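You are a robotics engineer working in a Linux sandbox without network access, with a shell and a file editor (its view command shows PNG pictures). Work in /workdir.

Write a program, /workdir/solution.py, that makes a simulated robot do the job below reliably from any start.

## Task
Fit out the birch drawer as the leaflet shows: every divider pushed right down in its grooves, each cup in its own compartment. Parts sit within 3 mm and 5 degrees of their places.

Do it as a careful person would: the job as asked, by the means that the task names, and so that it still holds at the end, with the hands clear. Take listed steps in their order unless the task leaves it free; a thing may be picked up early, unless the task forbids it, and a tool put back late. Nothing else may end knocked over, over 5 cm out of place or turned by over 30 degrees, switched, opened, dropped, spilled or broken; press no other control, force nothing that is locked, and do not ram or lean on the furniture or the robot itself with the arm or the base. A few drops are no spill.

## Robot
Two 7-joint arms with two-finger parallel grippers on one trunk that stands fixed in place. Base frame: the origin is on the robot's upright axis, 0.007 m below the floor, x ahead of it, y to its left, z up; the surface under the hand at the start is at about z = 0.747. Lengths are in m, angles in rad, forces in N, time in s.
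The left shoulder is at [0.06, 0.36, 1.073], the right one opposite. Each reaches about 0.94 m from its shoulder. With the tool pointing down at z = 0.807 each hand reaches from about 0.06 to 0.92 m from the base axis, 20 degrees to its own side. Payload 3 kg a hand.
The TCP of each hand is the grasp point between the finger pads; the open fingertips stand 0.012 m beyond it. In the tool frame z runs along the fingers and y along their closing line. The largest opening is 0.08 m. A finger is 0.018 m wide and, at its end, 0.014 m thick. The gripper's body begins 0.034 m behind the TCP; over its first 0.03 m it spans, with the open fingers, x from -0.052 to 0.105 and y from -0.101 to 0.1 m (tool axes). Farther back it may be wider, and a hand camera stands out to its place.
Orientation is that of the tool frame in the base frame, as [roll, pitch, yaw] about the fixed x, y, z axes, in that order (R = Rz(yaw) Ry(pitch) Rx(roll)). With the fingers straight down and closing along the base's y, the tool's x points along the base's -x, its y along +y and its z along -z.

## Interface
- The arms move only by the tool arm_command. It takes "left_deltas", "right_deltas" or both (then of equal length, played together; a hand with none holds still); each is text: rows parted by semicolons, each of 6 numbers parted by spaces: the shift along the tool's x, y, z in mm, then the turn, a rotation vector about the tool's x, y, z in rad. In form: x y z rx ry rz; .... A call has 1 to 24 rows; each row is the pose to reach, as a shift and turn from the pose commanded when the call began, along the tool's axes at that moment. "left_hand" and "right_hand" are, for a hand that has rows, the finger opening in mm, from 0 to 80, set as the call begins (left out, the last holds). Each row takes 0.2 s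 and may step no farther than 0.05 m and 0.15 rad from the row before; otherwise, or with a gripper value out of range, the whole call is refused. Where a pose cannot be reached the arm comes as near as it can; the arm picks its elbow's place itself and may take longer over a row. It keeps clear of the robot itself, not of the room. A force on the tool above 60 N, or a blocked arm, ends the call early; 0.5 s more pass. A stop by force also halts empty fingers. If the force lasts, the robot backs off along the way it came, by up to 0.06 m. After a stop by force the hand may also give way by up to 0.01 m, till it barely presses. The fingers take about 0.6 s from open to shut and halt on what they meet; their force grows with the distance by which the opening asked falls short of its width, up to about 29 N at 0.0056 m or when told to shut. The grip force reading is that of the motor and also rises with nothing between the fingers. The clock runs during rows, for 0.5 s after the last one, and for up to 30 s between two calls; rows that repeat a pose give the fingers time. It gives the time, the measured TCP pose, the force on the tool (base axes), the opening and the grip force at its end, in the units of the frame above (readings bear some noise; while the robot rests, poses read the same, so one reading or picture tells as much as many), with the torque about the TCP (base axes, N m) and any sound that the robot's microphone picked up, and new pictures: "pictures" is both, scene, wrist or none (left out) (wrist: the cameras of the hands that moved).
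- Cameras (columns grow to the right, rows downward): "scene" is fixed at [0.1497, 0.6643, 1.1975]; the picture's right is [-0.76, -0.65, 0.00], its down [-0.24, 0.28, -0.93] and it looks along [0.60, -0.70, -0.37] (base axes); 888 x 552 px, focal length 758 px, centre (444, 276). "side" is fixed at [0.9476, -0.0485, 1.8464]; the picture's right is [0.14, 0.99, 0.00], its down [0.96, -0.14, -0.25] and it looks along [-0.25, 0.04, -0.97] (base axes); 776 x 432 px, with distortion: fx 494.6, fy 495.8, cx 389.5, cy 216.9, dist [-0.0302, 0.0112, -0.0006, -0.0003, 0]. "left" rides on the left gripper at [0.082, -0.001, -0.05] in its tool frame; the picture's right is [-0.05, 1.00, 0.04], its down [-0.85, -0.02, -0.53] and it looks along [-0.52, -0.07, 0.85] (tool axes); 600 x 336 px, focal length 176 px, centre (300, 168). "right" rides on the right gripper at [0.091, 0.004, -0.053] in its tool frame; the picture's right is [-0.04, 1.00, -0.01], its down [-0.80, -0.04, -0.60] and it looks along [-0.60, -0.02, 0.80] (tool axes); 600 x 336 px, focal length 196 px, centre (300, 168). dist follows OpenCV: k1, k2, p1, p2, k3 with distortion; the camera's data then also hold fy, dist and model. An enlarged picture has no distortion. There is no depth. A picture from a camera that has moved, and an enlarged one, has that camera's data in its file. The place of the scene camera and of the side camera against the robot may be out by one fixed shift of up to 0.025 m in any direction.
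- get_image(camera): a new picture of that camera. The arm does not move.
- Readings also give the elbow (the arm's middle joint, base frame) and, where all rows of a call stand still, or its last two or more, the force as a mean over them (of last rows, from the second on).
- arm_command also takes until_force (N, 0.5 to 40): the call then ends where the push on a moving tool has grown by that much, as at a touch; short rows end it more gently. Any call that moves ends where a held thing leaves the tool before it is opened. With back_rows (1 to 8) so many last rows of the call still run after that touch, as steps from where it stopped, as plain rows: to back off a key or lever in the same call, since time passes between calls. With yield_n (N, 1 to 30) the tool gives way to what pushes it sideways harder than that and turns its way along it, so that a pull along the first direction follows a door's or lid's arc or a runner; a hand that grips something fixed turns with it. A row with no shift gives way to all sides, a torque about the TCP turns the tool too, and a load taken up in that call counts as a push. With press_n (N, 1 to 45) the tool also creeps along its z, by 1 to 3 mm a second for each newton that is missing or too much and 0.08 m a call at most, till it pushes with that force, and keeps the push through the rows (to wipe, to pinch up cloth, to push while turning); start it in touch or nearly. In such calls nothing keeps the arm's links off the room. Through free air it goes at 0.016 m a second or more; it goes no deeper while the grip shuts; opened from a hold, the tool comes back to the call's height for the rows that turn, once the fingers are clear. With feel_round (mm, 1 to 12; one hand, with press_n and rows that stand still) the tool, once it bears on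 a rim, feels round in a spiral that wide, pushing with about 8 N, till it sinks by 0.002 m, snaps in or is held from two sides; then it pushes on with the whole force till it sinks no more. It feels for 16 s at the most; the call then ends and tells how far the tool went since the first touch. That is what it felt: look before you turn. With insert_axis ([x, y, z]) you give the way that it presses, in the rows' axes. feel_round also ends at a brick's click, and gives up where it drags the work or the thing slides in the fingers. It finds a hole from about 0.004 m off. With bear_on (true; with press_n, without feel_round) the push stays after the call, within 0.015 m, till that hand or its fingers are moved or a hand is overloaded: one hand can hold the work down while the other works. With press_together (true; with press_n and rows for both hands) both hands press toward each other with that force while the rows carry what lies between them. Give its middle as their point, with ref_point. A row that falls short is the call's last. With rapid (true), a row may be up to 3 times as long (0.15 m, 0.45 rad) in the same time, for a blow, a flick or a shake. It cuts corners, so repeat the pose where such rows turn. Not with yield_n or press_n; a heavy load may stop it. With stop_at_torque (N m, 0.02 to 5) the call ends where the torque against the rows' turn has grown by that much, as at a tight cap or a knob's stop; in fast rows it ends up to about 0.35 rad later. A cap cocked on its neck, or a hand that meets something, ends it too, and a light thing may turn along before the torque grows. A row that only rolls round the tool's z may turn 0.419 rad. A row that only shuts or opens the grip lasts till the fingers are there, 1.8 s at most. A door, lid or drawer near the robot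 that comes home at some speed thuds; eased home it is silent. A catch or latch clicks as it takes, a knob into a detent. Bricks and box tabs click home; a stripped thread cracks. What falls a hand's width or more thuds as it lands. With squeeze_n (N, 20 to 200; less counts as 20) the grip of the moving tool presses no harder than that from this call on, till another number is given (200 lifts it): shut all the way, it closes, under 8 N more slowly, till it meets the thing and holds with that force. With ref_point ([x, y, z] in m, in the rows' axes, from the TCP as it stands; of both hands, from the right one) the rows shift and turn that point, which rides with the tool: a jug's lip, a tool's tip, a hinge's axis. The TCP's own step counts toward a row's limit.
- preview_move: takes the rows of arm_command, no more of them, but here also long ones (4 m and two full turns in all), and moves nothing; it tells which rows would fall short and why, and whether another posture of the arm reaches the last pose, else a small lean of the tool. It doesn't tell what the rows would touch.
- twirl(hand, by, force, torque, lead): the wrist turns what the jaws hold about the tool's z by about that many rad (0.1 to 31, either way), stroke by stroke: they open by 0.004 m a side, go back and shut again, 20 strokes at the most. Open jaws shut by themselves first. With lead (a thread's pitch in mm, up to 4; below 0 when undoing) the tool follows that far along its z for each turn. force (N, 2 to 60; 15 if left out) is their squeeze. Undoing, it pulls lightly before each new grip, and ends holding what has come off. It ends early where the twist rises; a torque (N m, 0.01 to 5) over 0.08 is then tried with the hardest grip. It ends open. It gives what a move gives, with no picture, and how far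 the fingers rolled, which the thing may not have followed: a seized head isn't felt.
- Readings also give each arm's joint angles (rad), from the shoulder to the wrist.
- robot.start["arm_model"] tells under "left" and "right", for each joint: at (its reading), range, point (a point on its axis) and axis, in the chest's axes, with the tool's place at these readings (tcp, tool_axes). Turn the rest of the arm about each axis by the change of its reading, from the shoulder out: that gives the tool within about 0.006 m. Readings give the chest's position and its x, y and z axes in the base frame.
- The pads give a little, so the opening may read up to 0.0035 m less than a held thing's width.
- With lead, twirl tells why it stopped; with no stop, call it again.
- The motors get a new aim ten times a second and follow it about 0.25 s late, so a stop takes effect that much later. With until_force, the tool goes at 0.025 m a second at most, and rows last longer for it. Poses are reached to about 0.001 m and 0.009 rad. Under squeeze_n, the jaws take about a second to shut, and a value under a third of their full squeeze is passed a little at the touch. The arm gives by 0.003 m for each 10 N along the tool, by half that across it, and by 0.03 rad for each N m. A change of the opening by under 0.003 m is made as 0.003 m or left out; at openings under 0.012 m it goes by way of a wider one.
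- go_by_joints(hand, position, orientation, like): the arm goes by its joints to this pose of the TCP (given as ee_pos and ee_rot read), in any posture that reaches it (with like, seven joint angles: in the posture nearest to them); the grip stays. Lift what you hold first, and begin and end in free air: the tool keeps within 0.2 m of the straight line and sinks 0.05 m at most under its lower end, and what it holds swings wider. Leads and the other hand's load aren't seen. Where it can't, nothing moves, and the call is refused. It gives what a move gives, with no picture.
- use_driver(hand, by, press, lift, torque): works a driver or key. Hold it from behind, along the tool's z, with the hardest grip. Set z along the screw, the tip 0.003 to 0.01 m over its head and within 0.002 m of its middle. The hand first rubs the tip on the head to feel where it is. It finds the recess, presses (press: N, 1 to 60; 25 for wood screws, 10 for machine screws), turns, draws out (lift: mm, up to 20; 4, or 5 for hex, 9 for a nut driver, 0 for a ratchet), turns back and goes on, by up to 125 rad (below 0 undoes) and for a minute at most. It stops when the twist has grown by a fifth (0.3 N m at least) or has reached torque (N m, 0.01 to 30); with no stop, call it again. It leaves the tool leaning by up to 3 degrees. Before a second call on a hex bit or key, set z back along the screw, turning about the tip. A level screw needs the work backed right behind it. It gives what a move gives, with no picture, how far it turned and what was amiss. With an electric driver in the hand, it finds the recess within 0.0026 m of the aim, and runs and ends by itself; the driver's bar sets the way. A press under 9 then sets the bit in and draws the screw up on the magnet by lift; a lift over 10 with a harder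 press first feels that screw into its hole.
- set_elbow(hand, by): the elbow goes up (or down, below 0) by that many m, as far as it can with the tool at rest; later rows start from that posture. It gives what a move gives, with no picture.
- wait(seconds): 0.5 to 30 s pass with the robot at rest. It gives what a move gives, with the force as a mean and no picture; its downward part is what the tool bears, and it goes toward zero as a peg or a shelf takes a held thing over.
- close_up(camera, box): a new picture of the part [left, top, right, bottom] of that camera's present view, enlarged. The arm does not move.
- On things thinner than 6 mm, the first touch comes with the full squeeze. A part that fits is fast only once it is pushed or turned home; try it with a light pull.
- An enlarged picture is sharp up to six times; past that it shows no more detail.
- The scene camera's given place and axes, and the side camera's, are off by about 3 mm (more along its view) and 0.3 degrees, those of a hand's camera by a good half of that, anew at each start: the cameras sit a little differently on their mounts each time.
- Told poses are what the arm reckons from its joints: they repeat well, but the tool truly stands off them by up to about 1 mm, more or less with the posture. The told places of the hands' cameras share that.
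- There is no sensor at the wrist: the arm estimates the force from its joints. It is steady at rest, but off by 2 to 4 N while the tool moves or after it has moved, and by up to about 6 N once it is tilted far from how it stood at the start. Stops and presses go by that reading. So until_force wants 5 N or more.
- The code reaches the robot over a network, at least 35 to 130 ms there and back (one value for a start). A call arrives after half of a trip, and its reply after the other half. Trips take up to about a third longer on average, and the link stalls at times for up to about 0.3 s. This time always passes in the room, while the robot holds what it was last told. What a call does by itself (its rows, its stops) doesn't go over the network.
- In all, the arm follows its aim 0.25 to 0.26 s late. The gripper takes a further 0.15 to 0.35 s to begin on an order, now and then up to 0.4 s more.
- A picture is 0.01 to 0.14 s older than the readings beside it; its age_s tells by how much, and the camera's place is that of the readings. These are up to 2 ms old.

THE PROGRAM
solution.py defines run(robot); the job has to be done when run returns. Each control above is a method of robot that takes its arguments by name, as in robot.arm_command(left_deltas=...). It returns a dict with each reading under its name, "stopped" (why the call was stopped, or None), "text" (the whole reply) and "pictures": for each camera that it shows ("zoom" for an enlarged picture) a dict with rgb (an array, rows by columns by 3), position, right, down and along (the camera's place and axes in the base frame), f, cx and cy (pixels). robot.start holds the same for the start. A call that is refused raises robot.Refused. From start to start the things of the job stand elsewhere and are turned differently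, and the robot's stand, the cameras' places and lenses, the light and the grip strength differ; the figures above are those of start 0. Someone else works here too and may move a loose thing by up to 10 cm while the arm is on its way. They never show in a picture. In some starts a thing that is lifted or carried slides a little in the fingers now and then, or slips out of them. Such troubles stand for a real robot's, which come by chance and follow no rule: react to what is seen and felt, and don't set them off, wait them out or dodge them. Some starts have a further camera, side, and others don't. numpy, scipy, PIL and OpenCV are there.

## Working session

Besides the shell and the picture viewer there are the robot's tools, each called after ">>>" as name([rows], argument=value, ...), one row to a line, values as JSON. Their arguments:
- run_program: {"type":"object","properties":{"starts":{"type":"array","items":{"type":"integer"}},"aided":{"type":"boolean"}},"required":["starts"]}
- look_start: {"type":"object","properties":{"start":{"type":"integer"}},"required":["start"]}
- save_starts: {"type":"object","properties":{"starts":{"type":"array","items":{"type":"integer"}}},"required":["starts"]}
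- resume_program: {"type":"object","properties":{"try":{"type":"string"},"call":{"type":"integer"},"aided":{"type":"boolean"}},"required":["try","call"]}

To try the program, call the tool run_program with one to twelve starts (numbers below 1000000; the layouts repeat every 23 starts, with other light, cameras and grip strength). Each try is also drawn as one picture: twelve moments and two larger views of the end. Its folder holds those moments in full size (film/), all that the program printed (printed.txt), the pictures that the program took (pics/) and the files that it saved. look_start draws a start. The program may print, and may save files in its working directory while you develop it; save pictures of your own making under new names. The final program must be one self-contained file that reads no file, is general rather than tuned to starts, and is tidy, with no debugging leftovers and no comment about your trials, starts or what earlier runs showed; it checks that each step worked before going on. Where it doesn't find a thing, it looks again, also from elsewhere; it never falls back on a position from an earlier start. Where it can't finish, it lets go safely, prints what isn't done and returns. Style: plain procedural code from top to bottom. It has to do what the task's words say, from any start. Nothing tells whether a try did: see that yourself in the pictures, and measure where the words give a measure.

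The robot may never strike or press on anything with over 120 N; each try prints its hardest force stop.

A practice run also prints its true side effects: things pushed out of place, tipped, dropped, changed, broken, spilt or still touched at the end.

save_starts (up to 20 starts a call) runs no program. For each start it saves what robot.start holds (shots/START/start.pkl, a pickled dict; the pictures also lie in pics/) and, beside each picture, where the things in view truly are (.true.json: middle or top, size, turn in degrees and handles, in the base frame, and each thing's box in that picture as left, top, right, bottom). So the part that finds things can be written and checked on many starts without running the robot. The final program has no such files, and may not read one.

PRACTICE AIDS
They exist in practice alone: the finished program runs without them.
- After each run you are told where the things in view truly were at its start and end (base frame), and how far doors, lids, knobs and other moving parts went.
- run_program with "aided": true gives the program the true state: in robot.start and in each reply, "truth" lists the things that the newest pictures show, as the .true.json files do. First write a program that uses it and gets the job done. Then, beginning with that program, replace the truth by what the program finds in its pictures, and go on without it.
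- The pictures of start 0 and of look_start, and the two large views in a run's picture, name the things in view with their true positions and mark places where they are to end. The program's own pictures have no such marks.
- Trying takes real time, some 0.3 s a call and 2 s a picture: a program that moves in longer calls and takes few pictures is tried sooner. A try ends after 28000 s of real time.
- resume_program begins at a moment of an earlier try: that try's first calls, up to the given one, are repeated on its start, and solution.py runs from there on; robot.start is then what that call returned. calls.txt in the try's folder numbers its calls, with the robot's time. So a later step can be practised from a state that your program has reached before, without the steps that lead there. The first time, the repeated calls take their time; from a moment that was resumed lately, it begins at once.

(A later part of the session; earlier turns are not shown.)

```bash
cd /workdir; cat src/30_look.py
```

```text
# ---------------------------------------------------------------- looking

def parked(hand):
    return pose([0.35, 0.34 * side_of(hand), 1.06], tool_axes(0))


def park(hand):
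    if norm(gap(S['aim'][hand], parked(hand))[0]) > 0.02:
        travel(hand, parked(hand), S['table'] + 0.18)


def snap(hand, points=None, most=4.0):
    """A view from a hand's camera, enlarged as far as the points, if any, allow."""
    camera = S['camera'][hand]
    size, zoom = camera['size'], 1.0
    if points is not None:
        pixels = np.clip(project(dict(camera, eye=tool(hand) @ camera['mount']), points), 0, size)
        low, high = pixels.min(0), pixels.max(0)
        zoom = min(most, *(size / (high - low + 1)))
    if zoom < 1.1:
        picture = S['robot'].get_image(camera=hand)['pictures'][hand]
    else:
        corner = np.clip((low + high - size / zoom) / 2, 0, size - size / zoom)
        picture = S['robot'].close_up(camera=hand, box=np.r_[corner, corner + size / zoom].tolist())['pictures']['zoom']
    T = eye_of(picture) @ inv(camera['told'])
    image = picture['rgb'].astype(np.float32)
    return {'image': image, 'smooth': cv2.GaussianBlur(image, (0, 0), 0.6), 'field': edge_field(image),
            'unclaimed': np.ones(image.shape[:2], np.float32),
            'f': picture['f'], 'centre': np.array([picture['cx'], picture['cy']]),
            'eye': T @ camera['mount'], 'tool': T, 'blinds': [(T, hand_boxes(opening(hand)))]}


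def viewpoint(hand, target, yaw, tilt, distance):
    """The tool pose at which the camera faces along yaw and sees the target at that tilt from plumb."""
    axes = tool_axes(yaw, max(0.44 - tilt, -0.4))
    eye = target + distance * turn(UP * yaw) @ [-np.sin(tilt), 0, np.cos(tilt)]
    return pose(eye - axes @ S['camera'][hand]['mount'][:3, 3], axes)


def look(hand, target, yaw, tilt, distance):
    """Aims the camera at the target, as near to that tilt as the arm allows."""
    park(other(hand))
    for lean in np.arange(tilt, 1.0, 0.05):
        goal = viewpoint(hand, target, yaw, lean, distance)
        if reaches(hand, goal, 0.70):
            return travel(hand, goal, S['table'] + 0.18, rest=3)
    return False


def watch(hand, T):
    """Brings the idle hand to where it sees the face of a board at T, from its own side of the table."""
    options = []
    for yaw in -side_of(hand) * np.radians(np.arange(30, 151, 5)):
        goal = viewpoint(hand, np.r_[T[:2, 3], S['table'] + 0.08], yaw, 1.15, 0.35)
        if reaches(hand, goal, 0.69) and goal[0, 3] < 0.8 and overhang(carry(goal, hand_points(hand, 0.08))) < 0.07:
            options.append((abs(np.cos(yaw - yaw_of(T))) ** 2 + 0.1 * abs(yaw), goal))
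    travel(hand, min(options, key=lambda option: option[0])[1], S['table'] + 0.18, width=0.08, rest=3)


def calibrate(hand):
    """Finds how the camera truly sits on the hand, from the edges of the fingers."""
    travel(hand, pose([0.45, 0.3 * side_of(hand), 0.97], tool_axes(0, 0.7)), 0.97, rest=3, width=0.08)
    view = snap(hand, tool(hand)[None, :3, 3], 2.2)
    edges = np.array([[[9, 2, 9.54], [9, 13, 9.54]], [[9, 9.4, -4], [9, 9.4, 8.5]], [[9, 14.29, -4], [9, 14.29, 8.5]],
                      [[-9, 1, -5.48], [-9, 5.5, -5.48]], [[-7, 8.46, -5.48], [7, 8.46, -5.48]]]) / 1000 + [0, opening(hand) / 2, 0]
    edges, boxes = np.concatenate([edges, edges * [1, -1, 1]]), np.zeros((1, 2, 3))
    view['blinds'] = []
    T = best_shift([view], edges, boxes, view['tool'], lattice([0.005] * 3, 0.0004))[1]
    T, _, share = fit_edges([view], edges, boxes, T, [0.002] * 3 + [0.0023] * 3 + [0], reach=2.0)
    if share > 0.4:
        S['camera'][hand]['mount'] = inv(T) @ view['eye']
    return share


def corners(kind, T, margin=0.0):
    boxes = shape(kind)[1]
    low, high = boxes[:, 0].min(0) - [margin, margin, 0], boxes[:, 1].max(0) + [margin, margin, 0]
    return carry(T, np.stack(np.meshgrid(*zip(low, high)), -1).reshape(-1, 3))


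def outline(kind, scale=None):
    """The edges round the top of a standing thing."""
    edges = shape(kind, scale)[0]
    if kind in LENGTH:
        x, y, z = edges.max((0, 1))
        return ring(rectangle(x, y), z)
    return edges[(edges[..., 2] > edges[..., 2].max() - 1e-6).all(1)]


def find_drawer():
    """Finds the drawer, and with it the table's height and the scale of the kit."""
    for hand, y in (('left', 0.0), ('right', -0.1), ('left', 0.25), ('right', -0.3)):
        look(hand, [0.66, y, S['table'] + DRAWER_HEIGHT], -0.3 * side_of(hand), 0.3, 0.42)
        wide = snap(hand)
        yaws = np.radians(np.arange(-36, 37, 2))
        score, x, y, yaw, scale = max(
            detect([wide], outline('drawer', s), S['table'] + DRAWER_HEIGHT * s, (0.64, y), (0.2, 0.35), yaws, 0.004)[0] + (s,)
            for s in np.arange(0.88, 1.13, 0.02))
        if score < 0.35:
            continue
        T, growth, _ = fit_edges([wide], *shape('drawer', scale), upright(x, y, S['table'], yaw), [0.01, 0.01, 0, 0, 0, 0.05, 0.03])
        S['scale'] = scale = scale * growth
        look(hand, carry(T, [-0.02, 0, DRAWER_HEIGHT]), -0.3 * side_of(hand), 0.3, 0.18)
        views = [snap(hand)]
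        # One view leaves the distance open: a nearer one picks it along that view's rays.
        eye, trials = wide['eye'][:3, 3], []
        for k in np.arange(0.92, 1.08, 0.003):
            placed = pose(eye + (T[:3, 3] - eye) * k, T[:3, :3])
            trials.append(best_shift(views, *shape('drawer', scale * k), placed, lattice([0.002, 0.002, 0], 0.001)) + (scale * k,))
        _, T, scale = max(trials, key=lambda trial: trial[0])
        T, growth, share = fit_edges(views + [wide], *shape('drawer', scale), T, [0.01, 0.01, 0.01, 0, 0, 0.05, 0.03])
        if share > 0.5:
            # The grooves in the side walls tell which way round it stands.
            edges, boxes = shape('drawer', scale * growth)
            grooves = edges[(abs(edges[:, 0, 0]) < 0.1 * scale) & (np.ptp(edges[..., 2], axis=1) > 0.01)]
            T = max((T, T @ upright(0, 0, 0, np.pi)), key=lambda T: best_shift(views, grooves, boxes, T, lattice([0.002, 0.002, 0], 0.0005))[0])
            S.update(drawer={'kind': 'drawer', 'T': T}, home=T[:3, 3], scale=scale * growth, table=T[2, 3])
            return wide
    raise Stuck('the drawer was not found')


def find_leaflet(views):
    soft = [softened(view, view['f'] / 150) for view in views]
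    trials, fits = [], []
    for yaw in np.radians(np.arange(-30, 31, 1.5)):
        T = upright(*S['drawer']['T'][:3, 3] + [0.3, 0, LEAFLET_FOOT], yaw) @ pose(np.zeros(3), turn([0, LEAFLET_LEAN, 0]))
        trials.append(best_shift(soft, *shape('leaflet'), T, lattice([0.14, 0.22, 0], 0.004) @ T[:3, :3]))
    for _, T in sorted(trials, key=lambda trial: -trial[0])[:6]:
        for reach in (6.0, 4.0):
            T, _, share = fit_edges(views, *shape('leaflet'), T, [0.01, 0.01, 0.01, 0.02, 0, 0.02, 0], reach)
        fits.append((share, T))
    S['leaflet'] = {'kind': 'leaflet', 'T': max(fits, key=lambda fit: fit[0])[1]}
    log('leaflet %.2f' % max(fit[0] for fit in fits), S['leaflet']['T'][:3, 3] * 1000, np.degrees(yaw_of(S['leaflet']['T'])))


def nearest_views(views, T, count=6):
    """The views that have this place nearest to their middle."""
    return sorted(views, key=lambda view: norm(carry(inv(view['eye']), T[:3, 3]) * [0.7, 1, 0.4]))[:count]


def blueness(views, T):
    rim = carry(T, outline('cup')[:, 0].reshape(2, -1, 3).mean(0))
    colours = []
    for view in nearest_views(views, T, 3):
        pixels = project(view, rim)
        colours.append(read_pixels(view['image'], pixels)[in_frame(view, pixels) & ~hidden(view, rim, [])])
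    colour = np.median(np.concatenate(colours + [np.ones((1, 3))]), 0)
    return (colour[2] - colour[0]) / colour.sum()


def name_cups(views):
    cups = [thing for thing in loose() if thing['kind'] == 'cup']
    colours = [blueness(views, cup['T']) for cup in cups]
    free = [name for name in BLUENESS if all(thing['name'] != name for thing in fitted())]
    names = min(permutations(free, len(cups)), key=lambda names: norm([BLUENESS[name] - colour for name, colour in zip(names, colours)]))
    log('   colours', np.array(colours), names)
    for cup, name in zip(cups, names):
        cup['name'] = name


def missing(kind):
    return COUNT[kind] - sum(thing['kind'] == kind for thing in S['things'])


def claim(views, thing):
    """Strikes a known thing's edges out of the views."""
    for view in views:
        points = visible_marks(view, shape(thing['kind'])[0], thing['T'], [solid(thing)], 1.5)[0]
        u, v = np.rint(project(view, carry(thing['T'], points))).astype(int).T
        keep = np.ones_like(view['unclaimed'])
        keep[v, u] = 0
        view['unclaimed'] *= cv2.erode(keep, np.ones((3, 3), np.uint8))
        view['field'] *= view['unclaimed'][..., None]


def search_table(views, top, z, yaws, pitch, count):
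    return detect(views, top, z, (0.66, S['drawer']['T'][1, 3]), (0.4, 0.66), yaws, pitch, count, solids_but(None))


def refit(views, kind, T, play, solids):
    """Fits a thing that may have shifted and turned on what it rests on. Gives pose and the share of edges found."""
    steep = np.minimum(abs(T[2, :3]), 1)
    give = np.r_[play * np.sqrt(1 - steep ** 2), 0.04 * steep * [1, 1, kind != 'cup'], 0]
    return fit_edges(nearest_views(views, T), *shape(kind), T, give, solids=solids)[::2]


def standing_poses(views, kind, floors):
    top, poses = outline(kind), []
    yaws = [0] if kind == 'cup' else np.arange(0, np.pi, 0.0045 / LENGTH[kind])
    for floor in S['table'] + np.array(floors) * S['scale']:
        for _, x, y, yaw in search_table(views, top, floor + top[0, 0, 2], yaws, 0.002, 24):
            poses.append(refit(views, kind, upright(x, y, floor, yaw), 0.002, solids_but(None))[0])
    return poses


def laid_down(kind):
    """A thing's pose as it lies on its side, about the middle of its underside."""
    _, y, z = shape(kind)[0].max((0, 1))
    return pose([0, z / 2, y], turn([np.pi / 2, 0, 0]))


def flipped(kind, T, axis):
    middle = pose(UP * shape(kind)[0][..., 2].max() / 2)
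    return T @ middle @ pose(np.zeros(3), turn(np.eye(3)[axis] * np.pi)) @ inv(middle)


def fallen_poses(views, kind):
    hull, random = SHAPES[kind]['hull'] * S['scale'], np.random.default_rng(len(S['failed']))
    x, y, z = hull.max((0, 1))
    for view in views:
        view['depth'] = depth_map(view, solids_but(None))
        view['soft'] = [softened(view, view['f'] / part) for part in (80, 200)]
    trials, poses = [], []
    for height in S['table'] + np.arange(0.01, 0.08, 0.012):
        for _, *spot, yaw in search_table(views, ring(rectangle(x, z / 2), 0), height, np.arange(0, np.pi, 0.005 / x), 0.003, 12):
            for quarter in range(2 if kind == 'cup' else 1):
                T = upright(*spot, height - y, yaw + quarter * np.pi / 2) @ laid_down(kind)
                trials.append(tumble(nearest_views(views, T, 4), hull, T, random))
    give = [0.002] * 3 + [0.05, 0.002 / x, 0.002 / x * (kind != 'cup'), 0]
    for _, T in sorted(trials, key=lambda trial: -trial[0])[:15]:
        T = T if T[2, 2] > 0 else flipped(kind, T, 0)
        T = T if T[2, 1] > 0 else flipped(kind, T, 2)
        for start in [T, flipped(kind, T, 1)] if kind == 'cup' else [T]:
            poses.append(fit_edges(nearest_views(views, T), *shape(kind), start, give, solids=solids_but(None))[0])
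    return poses


def evidence(views, kind, T):
    """How well the unclaimed edges, both along it and across, bear out a thing at T."""
    edges, boxes = shape(kind)
    core = carry(T, box_points(boxes * [0.8, 0.5, 0.5], 0.004) + UP * 0.01)
    if clearance(core, solids_but(None)) < 0 or core[:, 0].mean() < NEAREST - 0.06:
        return 0
    totals, counts = np.zeros(2), np.full(2, 30.0)
    for view in nearest_views(views, T):
        points, directions = visible_marks(view, edges, T, solids_but(None) + [(T, boxes)])
        if len(points):
            lengthwise = abs(directions[:, 0]) > 0.707
            totals += np.bincount(lengthwise, agreement(view, T, points, directions), 2)
            counts += np.bincount(lengthwise, minlength=2)
    return np.sqrt(np.maximum(totals / counts, 0).prod())


def adopt(views, kind, poses, least):
    """Adds the best borne out of these poses to the known things."""
    trials = [(np.inf, T) for T in poses]
    while trials and missing(kind):
        bound, T = trials.pop()
        score = evidence(views, kind, T)
        if score >= bound:
            S['things'].append({'kind': kind, 'T': T, 'name': kind})
            claim(views, S['things'][-1])
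            log('   found', kind, '%.2f' % score, T[:3, 3] * 1000, '%.0f' % np.degrees(yaw_of(T)), '%.0f' % np.degrees(np.arccos(min(T[2, 2], 1))), off(S['things'][-1]))
        elif score > least:
            trials = sorted(trials + [(score, T)], key=lambda trial: trial[0])


def look_down(targets):
    views = []
    for x, y in targets:
        hand = HANDS[int(y < S['drawer']['T'][1, 3] / 2)]
        target = np.array([x, y, S['table'] + 0.05])
        look(hand, target, 0, 0.1, 0.26)
        views.append(snap(hand, [target], 1.5))
    return views


def move_drawer_to(T):
    S['drawer']['T'] = T
    for thing in fitted():
        thing['T'] = T @ thing['place']


def follow_drawer(views):
    T, top = S['drawer']['T'], outline('drawer')
    yaws = yaw_of(T) + np.radians(np.arange(-30, 31, 1))
    _, x, y, yaw = detect(views, top, S['table'] + top[0, 0, 2], T[:2, 3], (0.15, 0.15), yaws, 0.003)[0]
    T, _, share = fit_edges(views, *shape('drawer'), upright(x, y, S['table'], yaw), [0.005, 0.005, 0, 0, 0, 0.03, 0], reach=4.0)
    log('   follow', mm(S['drawer']['T'], T), '%.2f' % share)
    move_drawer_to(T)


def look_round(spots):
    middle, before = S['home'][:2], S['drawer']['T'][:3, 3]
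    views = look_down([middle + (x, side * y) for side in (1, -1) for x, y in spots] + [middle + (spots[1][0], 0.54)])
    follow_drawer(views)
    if norm(S['drawer']['T'][:3, 3] - before) > 0.025:
        S['home'] = S['home'] + S['drawer']['T'][:3, 3] - before
    return views


def survey(wide=None):
    """Looks all over the table for the parts that are not fitted yet; for those that are not where they
    should be, it looks a second time from elsewhere."""
    before, S['things'] = loose(), fitted()
    views = look_round([(-0.17, 0.11), (0.02, 0.11), (0.2, 0.11), (0.2, 0.36), (0.02, 0.36), (-0.15, 0.33)])
    if wide:
        find_leaflet([wide] + views)
    for thing in others(None):
        claim(views, thing)
    for kind in COUNT:
        poses = [refit(views, kind, thing['T'], 0.002, solids_but(None))[0] for thing in before if thing['kind'] == kind]
        adopt(views, kind, standing_poses(views, kind, [RACK_FLOOR * (kind != 'cup')]) if wide else poses, 0.22)
    if any(map(missing, COUNT)):
        more = look_round([(-0.26, 0.04), (-0.06, 0.02), (0.14, 0.02), (0.12, 0.24), (0.1, 0.42), (-0.07, 0.42), (-0.07, 0.24), (-0.26, 0.24)])
        for thing in others(None):
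            claim(more, thing)
        views += more
        for kind in filter(missing, COUNT):
            adopt(views, kind, standing_poses(views, kind, [0, RACK_FLOOR, RACK_TOP]) + fallen_poses(views, kind), 0.16)
    name_cups(views)
    mark_ground()
```

```bash
cd /workdir; cat src/40_plan.py src/80_setup.py; cat dev/probe3.py dev/probe9.py dev/drops.py dev/debug.py
```

```text
# ---------------------------------------------------------------- planning

def box_points(boxes, spacing=0.011):
    points = []
    for low, high in boxes:
        axes = [np.linspace(a, b, int(np.ceil((b - a) / spacing)) + 1) for a, b in zip(low, high)]
        points.append(np.stack(np.meshgrid(*axes), -1).reshape(-1, 3))
    return np.concatenate(points)


def hand_points(hand, width):
    """Points all over the parts of the hand and its camera that could meet something."""
    body = [[[-0.018, -0.101, -0.032], [0.018, 0.101, -0.032]], [[-0.029, -0.103, -0.056], [0.029, 0.103, -0.056]],
            [[-0.053, -0.016, -0.08], [-0.032, 0.016, -0.043]]]
    body += [[[-0.02, y, -0.095], [0.02, y, -0.04]] for y in (-0.104, 0.104)]
    camera = carry(S['camera'][hand]['mount'], box_points([[[-0.015, -0.015, -0.028], [0.015, 0.015, 0]]]))
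    return np.concatenate([box_points(body), box_points(finger_boxes(width)), camera])


def clearance(points, solids, most=None):
    """How far the points keep from the solids: up to `most` or else their height over the table."""
    least = most or points[:, 2].min() - S['table']
    for T, boxes in solids:
        local = carry(inv(T), points)
        near = local[np.maximum(boxes[:, 0].min(0) - local, local - boxes[:, 1].max(0)).max(1) < least, None]
        if len(near):
            least = min(least, np.maximum(boxes[:, 0] - near, near - boxes[:, 1]).max(2).min())
    return least


def mark_ground():
    """Widens the ground known to be free of walls to all that lies between the robot and the kit."""
    points = [corners(thing['kind'], thing['T']) for thing in S['things'] + [S['drawer']]]
    points += [[S['shoulder'][hand] + [0, 0.05 * side_of(hand), 0] for hand in HANDS]]
    S['ground'] = np.concatenate([S['ground']] + points)
    S['border'] = ConvexHull(S['ground'][:, :2]).equations


def overhang(points):
    return (points[:, :2] @ S['border'][:, :2].T + S['border'][:, 2]).max()


def fitted():
    return [thing for thing in S['things'] if 'place' in thing]


def loose():
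    return [thing for thing in S['things'] if 'place' not in thing]


def others(thing):
    return [S['drawer'], S['leaflet']] + [each for each in S['things'] if each is not thing]


def solids_but(thing):
    return [solid(each) for each in others(thing)]


def choices(*values):
    return [grid.ravel() for grid in np.meshgrid(*values)]


def both_ways(values):
    return np.union1d(values, np.negative(values))


def tip_depth(pitch):
    """How far the fingertips' lowest corner lies under the TCP."""
    return 0.0105 * np.cos(pitch) + 0.009 * abs(np.sin(pitch))


# A set of grips is: their costs, the width between the pads, the tool in the thing's axes
# as the fingers shut, and the tool in these axes once the thing hangs free between the pads.

def edge_grips(kind, depths=(0.01, 0.005, 0.001), rolled=True):
    """Grips on a board's faces, over its upper edge."""
    rolls = np.arange(17) / 20 if kind == 'rail' else np.arange(5) / 10
    offset, depth, yaw, pitch, roll = choices(both_ways(GRIP_OFFSETS[kind]), depths, [0, np.pi], np.arange(-9, 10) / 10, both_ways(rolls * rolled))
    at = np.c_[offset * S['scale'] * np.cos(yaw), np.zeros(len(yaw)), HEIGHT * S['scale'] - depth]
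    cost = 50 * abs(offset + 0.002) + 4 * abs(pitch) + 15 * abs(roll) + 30 * np.maximum(abs(roll) - 0.4, 0) + (0.01 - depth) ** 2 * 25000
    return cost, THICK * S['scale'], pose(at, tool_axes(yaw, pitch, roll)), pose(at, tool_axes(yaw, pitch))


def flat_grips(kind, plain=False):
    """Grips on the long edges of a lying board; the cheapest leave room for the other hand."""
    ways = ([0.007], both_ways([0, 0.3, 0.6]), [0]) if plain else ([0.007, 0.005, 0.0035], np.arange(-8, 9) / 10, both_ways([0, 0.1, 0.2]))
    offset, yaw, depth, pitch, roll = choices(both_ways(GRIP_OFFSETS[kind][:5]), [0, np.pi], *ways)
    height = (THICK - HEIGHT / 2 * abs(roll)) * S['scale'] - depth + tip_depth(pitch)
    at = np.c_[offset * S['scale'] * np.cos(yaw), np.zeros(len(yaw)), height]
    cost = 50 * abs(offset - (0.022 if kind == 'short' else 0.058)) + 4 * abs(pitch - (0.7 if kind == 'short' else 0))
    cost += 15 * abs(roll) + 1200 * (0.007 - depth)
    return cost, HEIGHT * S['scale'], *(inv(laid_down(kind)) @ pose(at, tool_axes(yaw, pitch, lean)) for lean in (roll, 0))


def rim_grips(most):
    """Grips on a cup's wall, pitched by no more than `most`."""
    angle, yaw, pitch = choices(np.radians(np.arange(0, 360, 15)), [-np.pi / 2, np.pi / 2], both_ways(np.arange(0, most + 0.01, 0.1)))
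    at = np.c_[np.c_[np.cos(angle), np.sin(angle)] * (CUP_RADIUS - CUP_WALL / 2), np.full(len(angle), CUP_HEIGHT - 0.002)]
    grip = pose(at * S['scale'], tool_axes(angle + yaw, pitch))
    return 4 * abs(pitch), CUP_WALL + 0.001, grip, grip


def body_grips():
    """Grips round the outside of a cup, from above, from the side and from below."""
    yaw, pitch = choices(np.radians(np.arange(0, 360, 15)), np.arange(-24, 25) / 10)
    height = np.interp(abs(pitch), [1.0, np.pi - 1.0], [CUP_HEIGHT - 0.013, 0.013]) * S['scale']
    grip = pose(height[:, None] * UP, tool_axes(yaw, pitch)) @ pose(-0.003 * UP)
    return 2 * abs(pitch), 2 * CUP_RADIUS * S['scale'], grip, grip


def end_grips():
    """Grips on the rim and the bottom of a lying cup."""
    angle, yaw = choices(np.radians(np.arange(0, 360, 10)), [0, np.pi])
    grip = pose(np.zeros((len(angle), 3)), turn(angle[:, None] * UP)) @ inv(laid_down('cup'))
    grip = grip @ pose(np.tile(UP * 1.7 * CUP_RADIUS * S['scale'], (len(yaw), 1)), tool_axes(yaw))
    return np.zeros(len(yaw)), CUP_HEIGHT * S['scale'], grip, grip


def alike(thing, goal):
    """The poses in which a thing looks as it does at the goal; the long rail is swung round only high in the air."""
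    poses = [goal @ upright(0, 0, 0, angle) for angle in np.radians(np.arange(0, 360, 15 if thing['kind'] == 'cup' else 180))]
    free = thing['kind'] != 'rail' or thing['T'][2, 3] > carrying_height()
    return [T for T in poses if free or T[:3, 0] @ thing['T'][:3, 0] >= 0]


def strain(hand, T):
    """A cost for a stretched arm, a wound-up or bent-back wrist and a steeply leaning tool; endless out of reach."""
    _, distance, roll = posture(hand, T)
    excess = np.maximum([distance - 0.68, abs(roll - ROLL_MIDDLE[hand]) - 2.3, -0.1 - bend(hand, T), T[..., 2, 2] + 0.7], 0)
    return np.where(reaches(hand, T), 0.2 * abs(roll) + np.tensordot([30, 2, 20, 10], excess, 1), np.inf)


def crowding(hand, T):
    return np.where(norm(T[..., :2, 3] - parked(other(hand))[:2, 3], axis=-1) < 0.28, np.inf, 0)


def best_plan(thing, grips, goals, limit, T=None):
    """The cheapest way, under the limit, to take a thing (as if it were at T) and to bring it to one of the goals,
    unless these are None. None if there is no way."""
    kind, around = thing['kind'], solids_but(thing)
    ends = np.reshape([end for goal in goals or [] for end in alike(thing, goal)], (-1, 4, 4))
    costs, span, closings, holds = grips
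    starts, best = (thing['T'] if T is None else T) @ closings, None
    for hand in HANDS:
        leaving = hand_points(hand, span + LEAVING_PLAY[kind])
        cost = costs + strain(hand, starts) / 2 + crowding(hand, starts)
        for failed in S['failed']:
            cost += 6 * ((norm(starts[:, :3, 3] - failed[:3, 3], axis=1) < 0.011) & (starts[:, :3, 0] @ failed[:3, 0] > 0.9))
        for i in np.argsort(cost):
            if cost[i] >= limit:
                break
            stops = ends @ holds[i]
            ending = np.where(reaches(hand, stops, STRETCH - 0.02), strain(hand, stops) + crowding(hand, stops), np.inf)
            if goals is not None and cost[i] + ending.min(initial=np.inf) >= limit:
                continue
            width = min(span + TAKING_PLAY[kind] + 0.025 * norm(gap(closings[i], holds[i])[1]) * (span < 0.02), 0.08)
            points = carry(starts[i], hand_points(hand, width))
            if points[:, 2].min() < S['table'] + 0.001 or clearance(points, around, 0.01) < 0.002:
                continue
            beginning = cost[i] + 100 * max(overhang(points) - 0.05, 0) * (kind in ('cup', 'short'))
            plan = {'hand': hand, 'span': span, 'width': width, 'grip': closings[i], 'hold': holds[i]}
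            if goals is None and beginning < limit:
                limit, best = beginning, dict(plan, cost=beginning)
            for k in np.argsort(ending):
                if beginning + ending[k] < limit and clearance(carry(stops[k], leaving), around) > 0.0025:
                    limit, best = beginning + ending[k], dict(plan, goal=ends[k], cost=beginning + ending[k])
    return best


def rest_places(thing, lying=False):
    """Free places on the table, in front of the drawer, where a thing can be stood or laid and taken afresh."""
    farthest = min(corners('drawer', S['drawer']['T'])[:, 0].min() - (0.115 if lying else 0.06), 0.47)
    spots = [upright(max(x, NEAREST), y, S['table'], np.pi / 2) for y in (0, 0.08, -0.08, 0.16, -0.16, 0.24, -0.24) for x in (farthest, 0.36)]
    points = box_points(shape(thing['kind'])[1])
    spots = [T for T in spots if clearance(carry(T, points), solids_but(thing), 0.05) > 0.04]
    return [T @ upright(0, 0, 0, yaw) @ laid_down(thing['kind']) for T in spots for yaw in (0, np.pi)] if lying else spots


def resting_costs(hand, places, grip):
    places = np.reshape(places, (-1, 4, 4))
    return strain(hand, places @ grip) + crowding(hand, places @ grip) + 8 * abs(places[:, 1, 3])


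def passing(giver, thing):
    """How the other hand can take over a board that is held flat: the board's pose in the air,
    its pose in the giver's hand, and the taker's grip. None if there is no room for both hands."""
    kind, taker = thing['kind'], other(giver)
    yaw, roll, y = choices(np.radians(np.arange(0, 360, 15)), [0.6, 0.8, 1.0], [-0.08, 0, 0.08])
    airs = pose(np.c_[0 * y + 0.52, y, 0 * y + S['table'] + 0.21], Rotation.from_euler('ZX', np.c_[yaw, roll]).as_matrix())
    costs, span, grips, _ = edge_grips(kind, [0.01], False)
    places = [T @ upright(0, 0, 0, yaw) for T in rest_places(thing) for yaw in (0, np.pi)]
    costs += [resting_costs(taker, places, grip).min(initial=np.inf) for grip in grips]
    widths = {giver: thing['span'] + LEAVING_PLAY[kind], taker: span + 0.016}
    points = {hand: hand_points(hand, widths[hand]) for hand in HANDS}
    least, best = np.inf, None
    for held in (thing['held'], flipped(kind, thing['held'], 1)):
        for cost, grip in zip(costs, grips):
            tools = {giver: inv(held), taker: grip}
            room = min(clearance(carry(tools[hand], points[hand]), [(tools[other(hand)], hand_boxes(widths[other(hand)]))], 0.05) for hand in HANDS)
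            if room < 0.006:
                continue
            apart = abs(carry(tools[giver], -0.07 * UP)[0] - carry(grip, -0.07 * UP)[0])
            total = cost / 2 - 50 * min(room, 0.025) - 60 * min(apart, 0.11) - 0.5 * airs[:, :3, 0] @ (tool(giver) @ held)[:3, 0]
            for hand in HANDS:
                T = airs @ tools[hand]
                arm, _, wound = posture(hand, T)
                crossing = 0.12 - side_of(hand) * (arm + S['shoulder'][hand])[:, 1]
                total += strain(hand, T) + 0.5 * abs(wound - ROLL_MIDDLE[hand]) + np.maximum(0.35 - bend(hand, T), 0) * 5 + np.maximum(crossing, 0) * 30
            if total.min() < least:
                least, best = total.min(), (airs[total.argmin()], held, grip)
    return best


def leaflet():
    """The leaflet's steps: name, kind and place in the drawer's axes."""
    steps = [('rail', 'rail', RAIL_X, 0, np.pi / 2)]
    steps += [('grooved divider', 'grooved', GROOVED_X, COLUMN * k, 0) for k in (1.5, 0.5, -0.5, -1.5)]
    steps += [('back divider', 'short', BACK_X, COLUMN * k, 0) for k in (1.5, 0.5, -0.5)]
    steps += [('cross divider', 'short', GROOVED_X + ROW * row, COLUMN * k, np.pi / 2) for row, k in ((0, 2), (1, 1), (-1, -1), (0, -2))]
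    steps += [(name, 'cup', BACK_X, COLUMN * k, 0) for name, k in (('white cup', 2), ('blue cup', 1), ('red cup', 0))]
    return [(name, kind, upright(*np.array([x, y, FLOOR]) * S['scale'], yaw)) for name, kind, x, y, yaw in steps]


def set_up(robot):
    start = robot.start
    chest = pose(start['chest position'], np.array(start['chest axes']).T)
    S.clear()
    S.update(robot=robot, reading=start, shoulder={}, aim={}, trust={}, camera={}, things=[], failed=[], dragged=[],
             table=TABLE, ground=np.zeros((0, 3)))
    for hand in HANDS:
        picture = start['pictures'][hand]
        mount = inv(tool(hand)) @ eye_of(picture)
        S['camera'][hand] = {'told': mount, 'mount': mount, 'f': picture['f'], 'size': np.array(picture['rgb'].shape[1::-1], float),
                             'centre': np.array([picture['cx'], picture['cy']])}
        S['shoulder'][hand] = carry(chest, start['arm_model'][hand]['point'][0])
        S['aim'][hand], S['trust'][hand] = tool(hand), 2

def run(robot):
    set_up(Spy(robot))
    try:
        for h in HANDS:
            log('calib', h, calibrate(h), mm(S['camera'][h]['told'], S['camera'][h]['mount']))
        wide = find_drawer()
        log('drawer', S['drawer']['T'][:3, 3] * 1000, np.degrees(yaw_of(S['drawer']['T'])), S['scale'] * 404)
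        survey(wide)
        for step in leaflet():
            do_step(*step)
        free_hands()
        log('DONE')
    except Stuck as e:
        log('STUCK', e)
    finally:
        r = S['robot'].get_image(camera='scene'); DBG['notes'].append(r.get('truth'))
        dump()
        print(' ' * 2500)

def run(robot):
    restore(robot)
    S.setdefault('home', S['drawer']['T'][:3, 3]); S['failed'] = []
    for t in S['things']: t.pop('held', None)
    try:
        n = len(fitted())
        free_hands()
        survey()
        for step in leaflet()[n:n + NSTEPS]:
            do_step(*step)
        free_hands()
        log('DONE')
    except Stuck as e:
        log('STUCK', e)
    finally:
        dump()
        print(' ' * 2500)
NSTEPS = 1

_send, _take = send, take
DROP = {'left': None, 'todo': None}
def take(thing, plan):
    if DROP['todo'] is None:
        DROP['rng'] = rng = np.random.default_rng(int(S['robot'].start['pictures']['left']['rgb'].sum()) if 'left' in S['robot'].start['pictures'] else SEED)
        DROP['todo'] = {k: rng.integers(COUNT[k]) for k in KINDS}
    _take(thing, plan)
    k = thing['kind']
    if k in DROP['todo']:
        DROP['todo'][k] -= 1
        if DROP['todo'][k] == -1: DROP['left'] = DROP['rng'].uniform(0.04, 0.36)
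def send(hand, poses, width=None, touching=False, **options):
    held = [t for t in S['things'] if 'held' in t and t['hand'] == hand]
    if DROP['left'] is not None and held:
        P = np.array([S['aim'][hand][:3, 3]] + [T[:3, 3] for T in poses])
        way = np.cumsum(norm(np.diff(P, axis=0), axis=1))
        n = int((way < DROP['left']).sum())
        if n == len(poses) and not touching: n = max(n - 4, 0)
        if n < len(poses):
            log('DROP', held[0]['kind'], P[n]); DROP['left'] = None
            if n: _send(hand, poses[:n], touching=True)
            _send(hand, (poses[n:] + poses[-1:] * 4)[:4], width=0.03, touching=True)
            _send(hand, [shifted(S['aim'][hand], UP * 0.03)], touching=True)
            _send(hand, [S['aim'][hand]] * 3, width=0)
            return False
        DROP['left'] -= way[-1]
    return _send(hand, poses, width, touching, **options)
KINDS, SEED = list(COUNT), 1


# ---- development hooks
import pickle, time, traceback
np.set_printoptions(precision=2, suppress=True, linewidth=200)
DBG = {'views': [], 'calls': 0, 'truth': {}, 'notes': []}
class Spy:
    def __init__(self, robot): self.r = robot; self.start = robot.start
    def __getattr__(self, name):
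        f = getattr(self.r, name)
        if name == 'Refused': return f
        def call(**kw):
            r = f(**kw); DBG['calls'] += 1
            t = r.get('text', '')
            if name in ('arm_command', 'wait', 'go_by_joints'):
                extra = [l for l in t.split('\n') if l.strip() and not l.startswith(('time_s', 'left_', 'right_', 'chest', 'left joints', 'right joints', 'hardest', 'stops so far'))]
                if r.get('stopped') or len(' '.join(extra)) > DBG.get('plain', 0): log('REPLY', r.get('stopped'), ' | '.join(extra)[:300])
            if 'left_elbow' in r: DBG.setdefault('trace', []).append((DBG['calls'], name, kw, {k: v for k, v in r.items() if k not in ('pictures', 'truth')}, [f.name for f in traceback.extract_stack()[5:-1]]))
            if 'truth' in r: DBG['last_truth'] = r['truth']
            return r
        return call
def log(*a): print('[%d]' % DBG['calls'], *a, flush=True)
_snap = snap
def snap(hand, *a, **k):
    v = _snap(hand, *a, **k)
    DBG['views'].append(dict({key: v[key] for key in ('f', 'centre', 'eye', 'tool', 'blinds')}, png=cv2.imencode('.png', v['image'].astype(np.uint8))[1], hand=hand, call=DBG['calls'],
                             by=traceback.extract_stack()[-2].name, width=opening(hand), truth=DBG.get('last_truth'),
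                             state=pickle.loads(pickle.dumps({key: S[key] for key in S if key not in ('robot', 'reading')}))))
    return v
KIND = {'long drawer rail': 'rail', 'grooved divider': 'grooved', 'short divider': 'short'}
def things_from_truth(truth):
    out = []
    for t in truth:
        k = KIND.get(t['name'], 'cup' if 'organizer cup' in t['name'] else None)
        if k:
            z = S['table'] + (0 if k == 'cup' else RACK_FLOOR * S['scale'])
            out.append(dict(kind=k, name=t['name'].replace('organizer ', ''), T=upright(*t['centre'][:2], z, yaw_of(S['drawer']['T']) if k == 'cup' else np.radians(t['yaw']))))
    return out
def dump():
    pickle.dump(dict(views=DBG['views'], notes=DBG['notes'], trace=DBG.get('trace'), model=S['robot'].start.get('arm_model'), truth=S['robot'].start.get('truth'), state={key: S[key] for key in S if key not in ('robot', 'reading')}), open('data.pkl', 'wb'))
def scene_zoom(P, k, name):
    c = S['robot'].start['pictures']['scene']
    u, v = project(dict(eye=eye_of(c), f=c['f'], centre=np.array([c['cx'], c['cy']])), np.array(P))
    H, W = c['rgb'].shape[:2]; w, h = W / k, H / k
    l = min(max(u - w / 2, 0), W - w); t = min(max(v - h / 2, 0), H - h)
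    cv2.imwrite(name + '.png', S['robot'].close_up(camera='scene', box=[l, t, l + w, t + h])['pictures']['zoom']['rgb'][:, :, ::-1])
def mm(A, B):
    a, b = gap(A, B); return np.r_[a, b] * 1000
def ends_at(goal, hand, thing, half, high, low):
    return (carry(inv(goal) @ tool(hand) @ thing['held'], [[half, 0, 0], [-half, 0, 0]]) - [[half, 0, high], [-half, 0, low]]).ravel() * 1000
def off(thing):
    c = [np.array(t['centre'][:2]) - thing['T'][:2, 3] for t in (DBG.get('last_truth') or []) + (S['robot'].start.get('truth') or []) if KIND.get(t['name'], t['name'][-3:]) == thing['kind']]
    return min(c, key=norm) * 1000 if c else None
def truth_now():
    r = S['robot'].get_image(camera='scene')
    old = S['robot'].start.get('truth') or []
    return [(t['name'], t['centre'], t['yaw'], t['tilt']) for t in r.get('truth') or [] if not any(norm(np.subtract(t['centre'], o['centre'])) < 0.002 for o in old)
            and not any(norm(np.subtract(t['centre'][:2], f['T'][:2, 3])) < 0.004 for f in fitted())]
def tell(p):
    return '%s cost %.1f span %.0f %s pitch %.2f roll %.2f' % (p['hand'], p['cost'], p['span'] * 1000, p['grip'][:3, 3] * 1000, np.arcsin(np.clip(p['hold'][1 if 0.03 < p['span'] < 0.05 else 2, 0], -1, 1)), norm(gap(p['grip'], p['hold'])[1]))
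```

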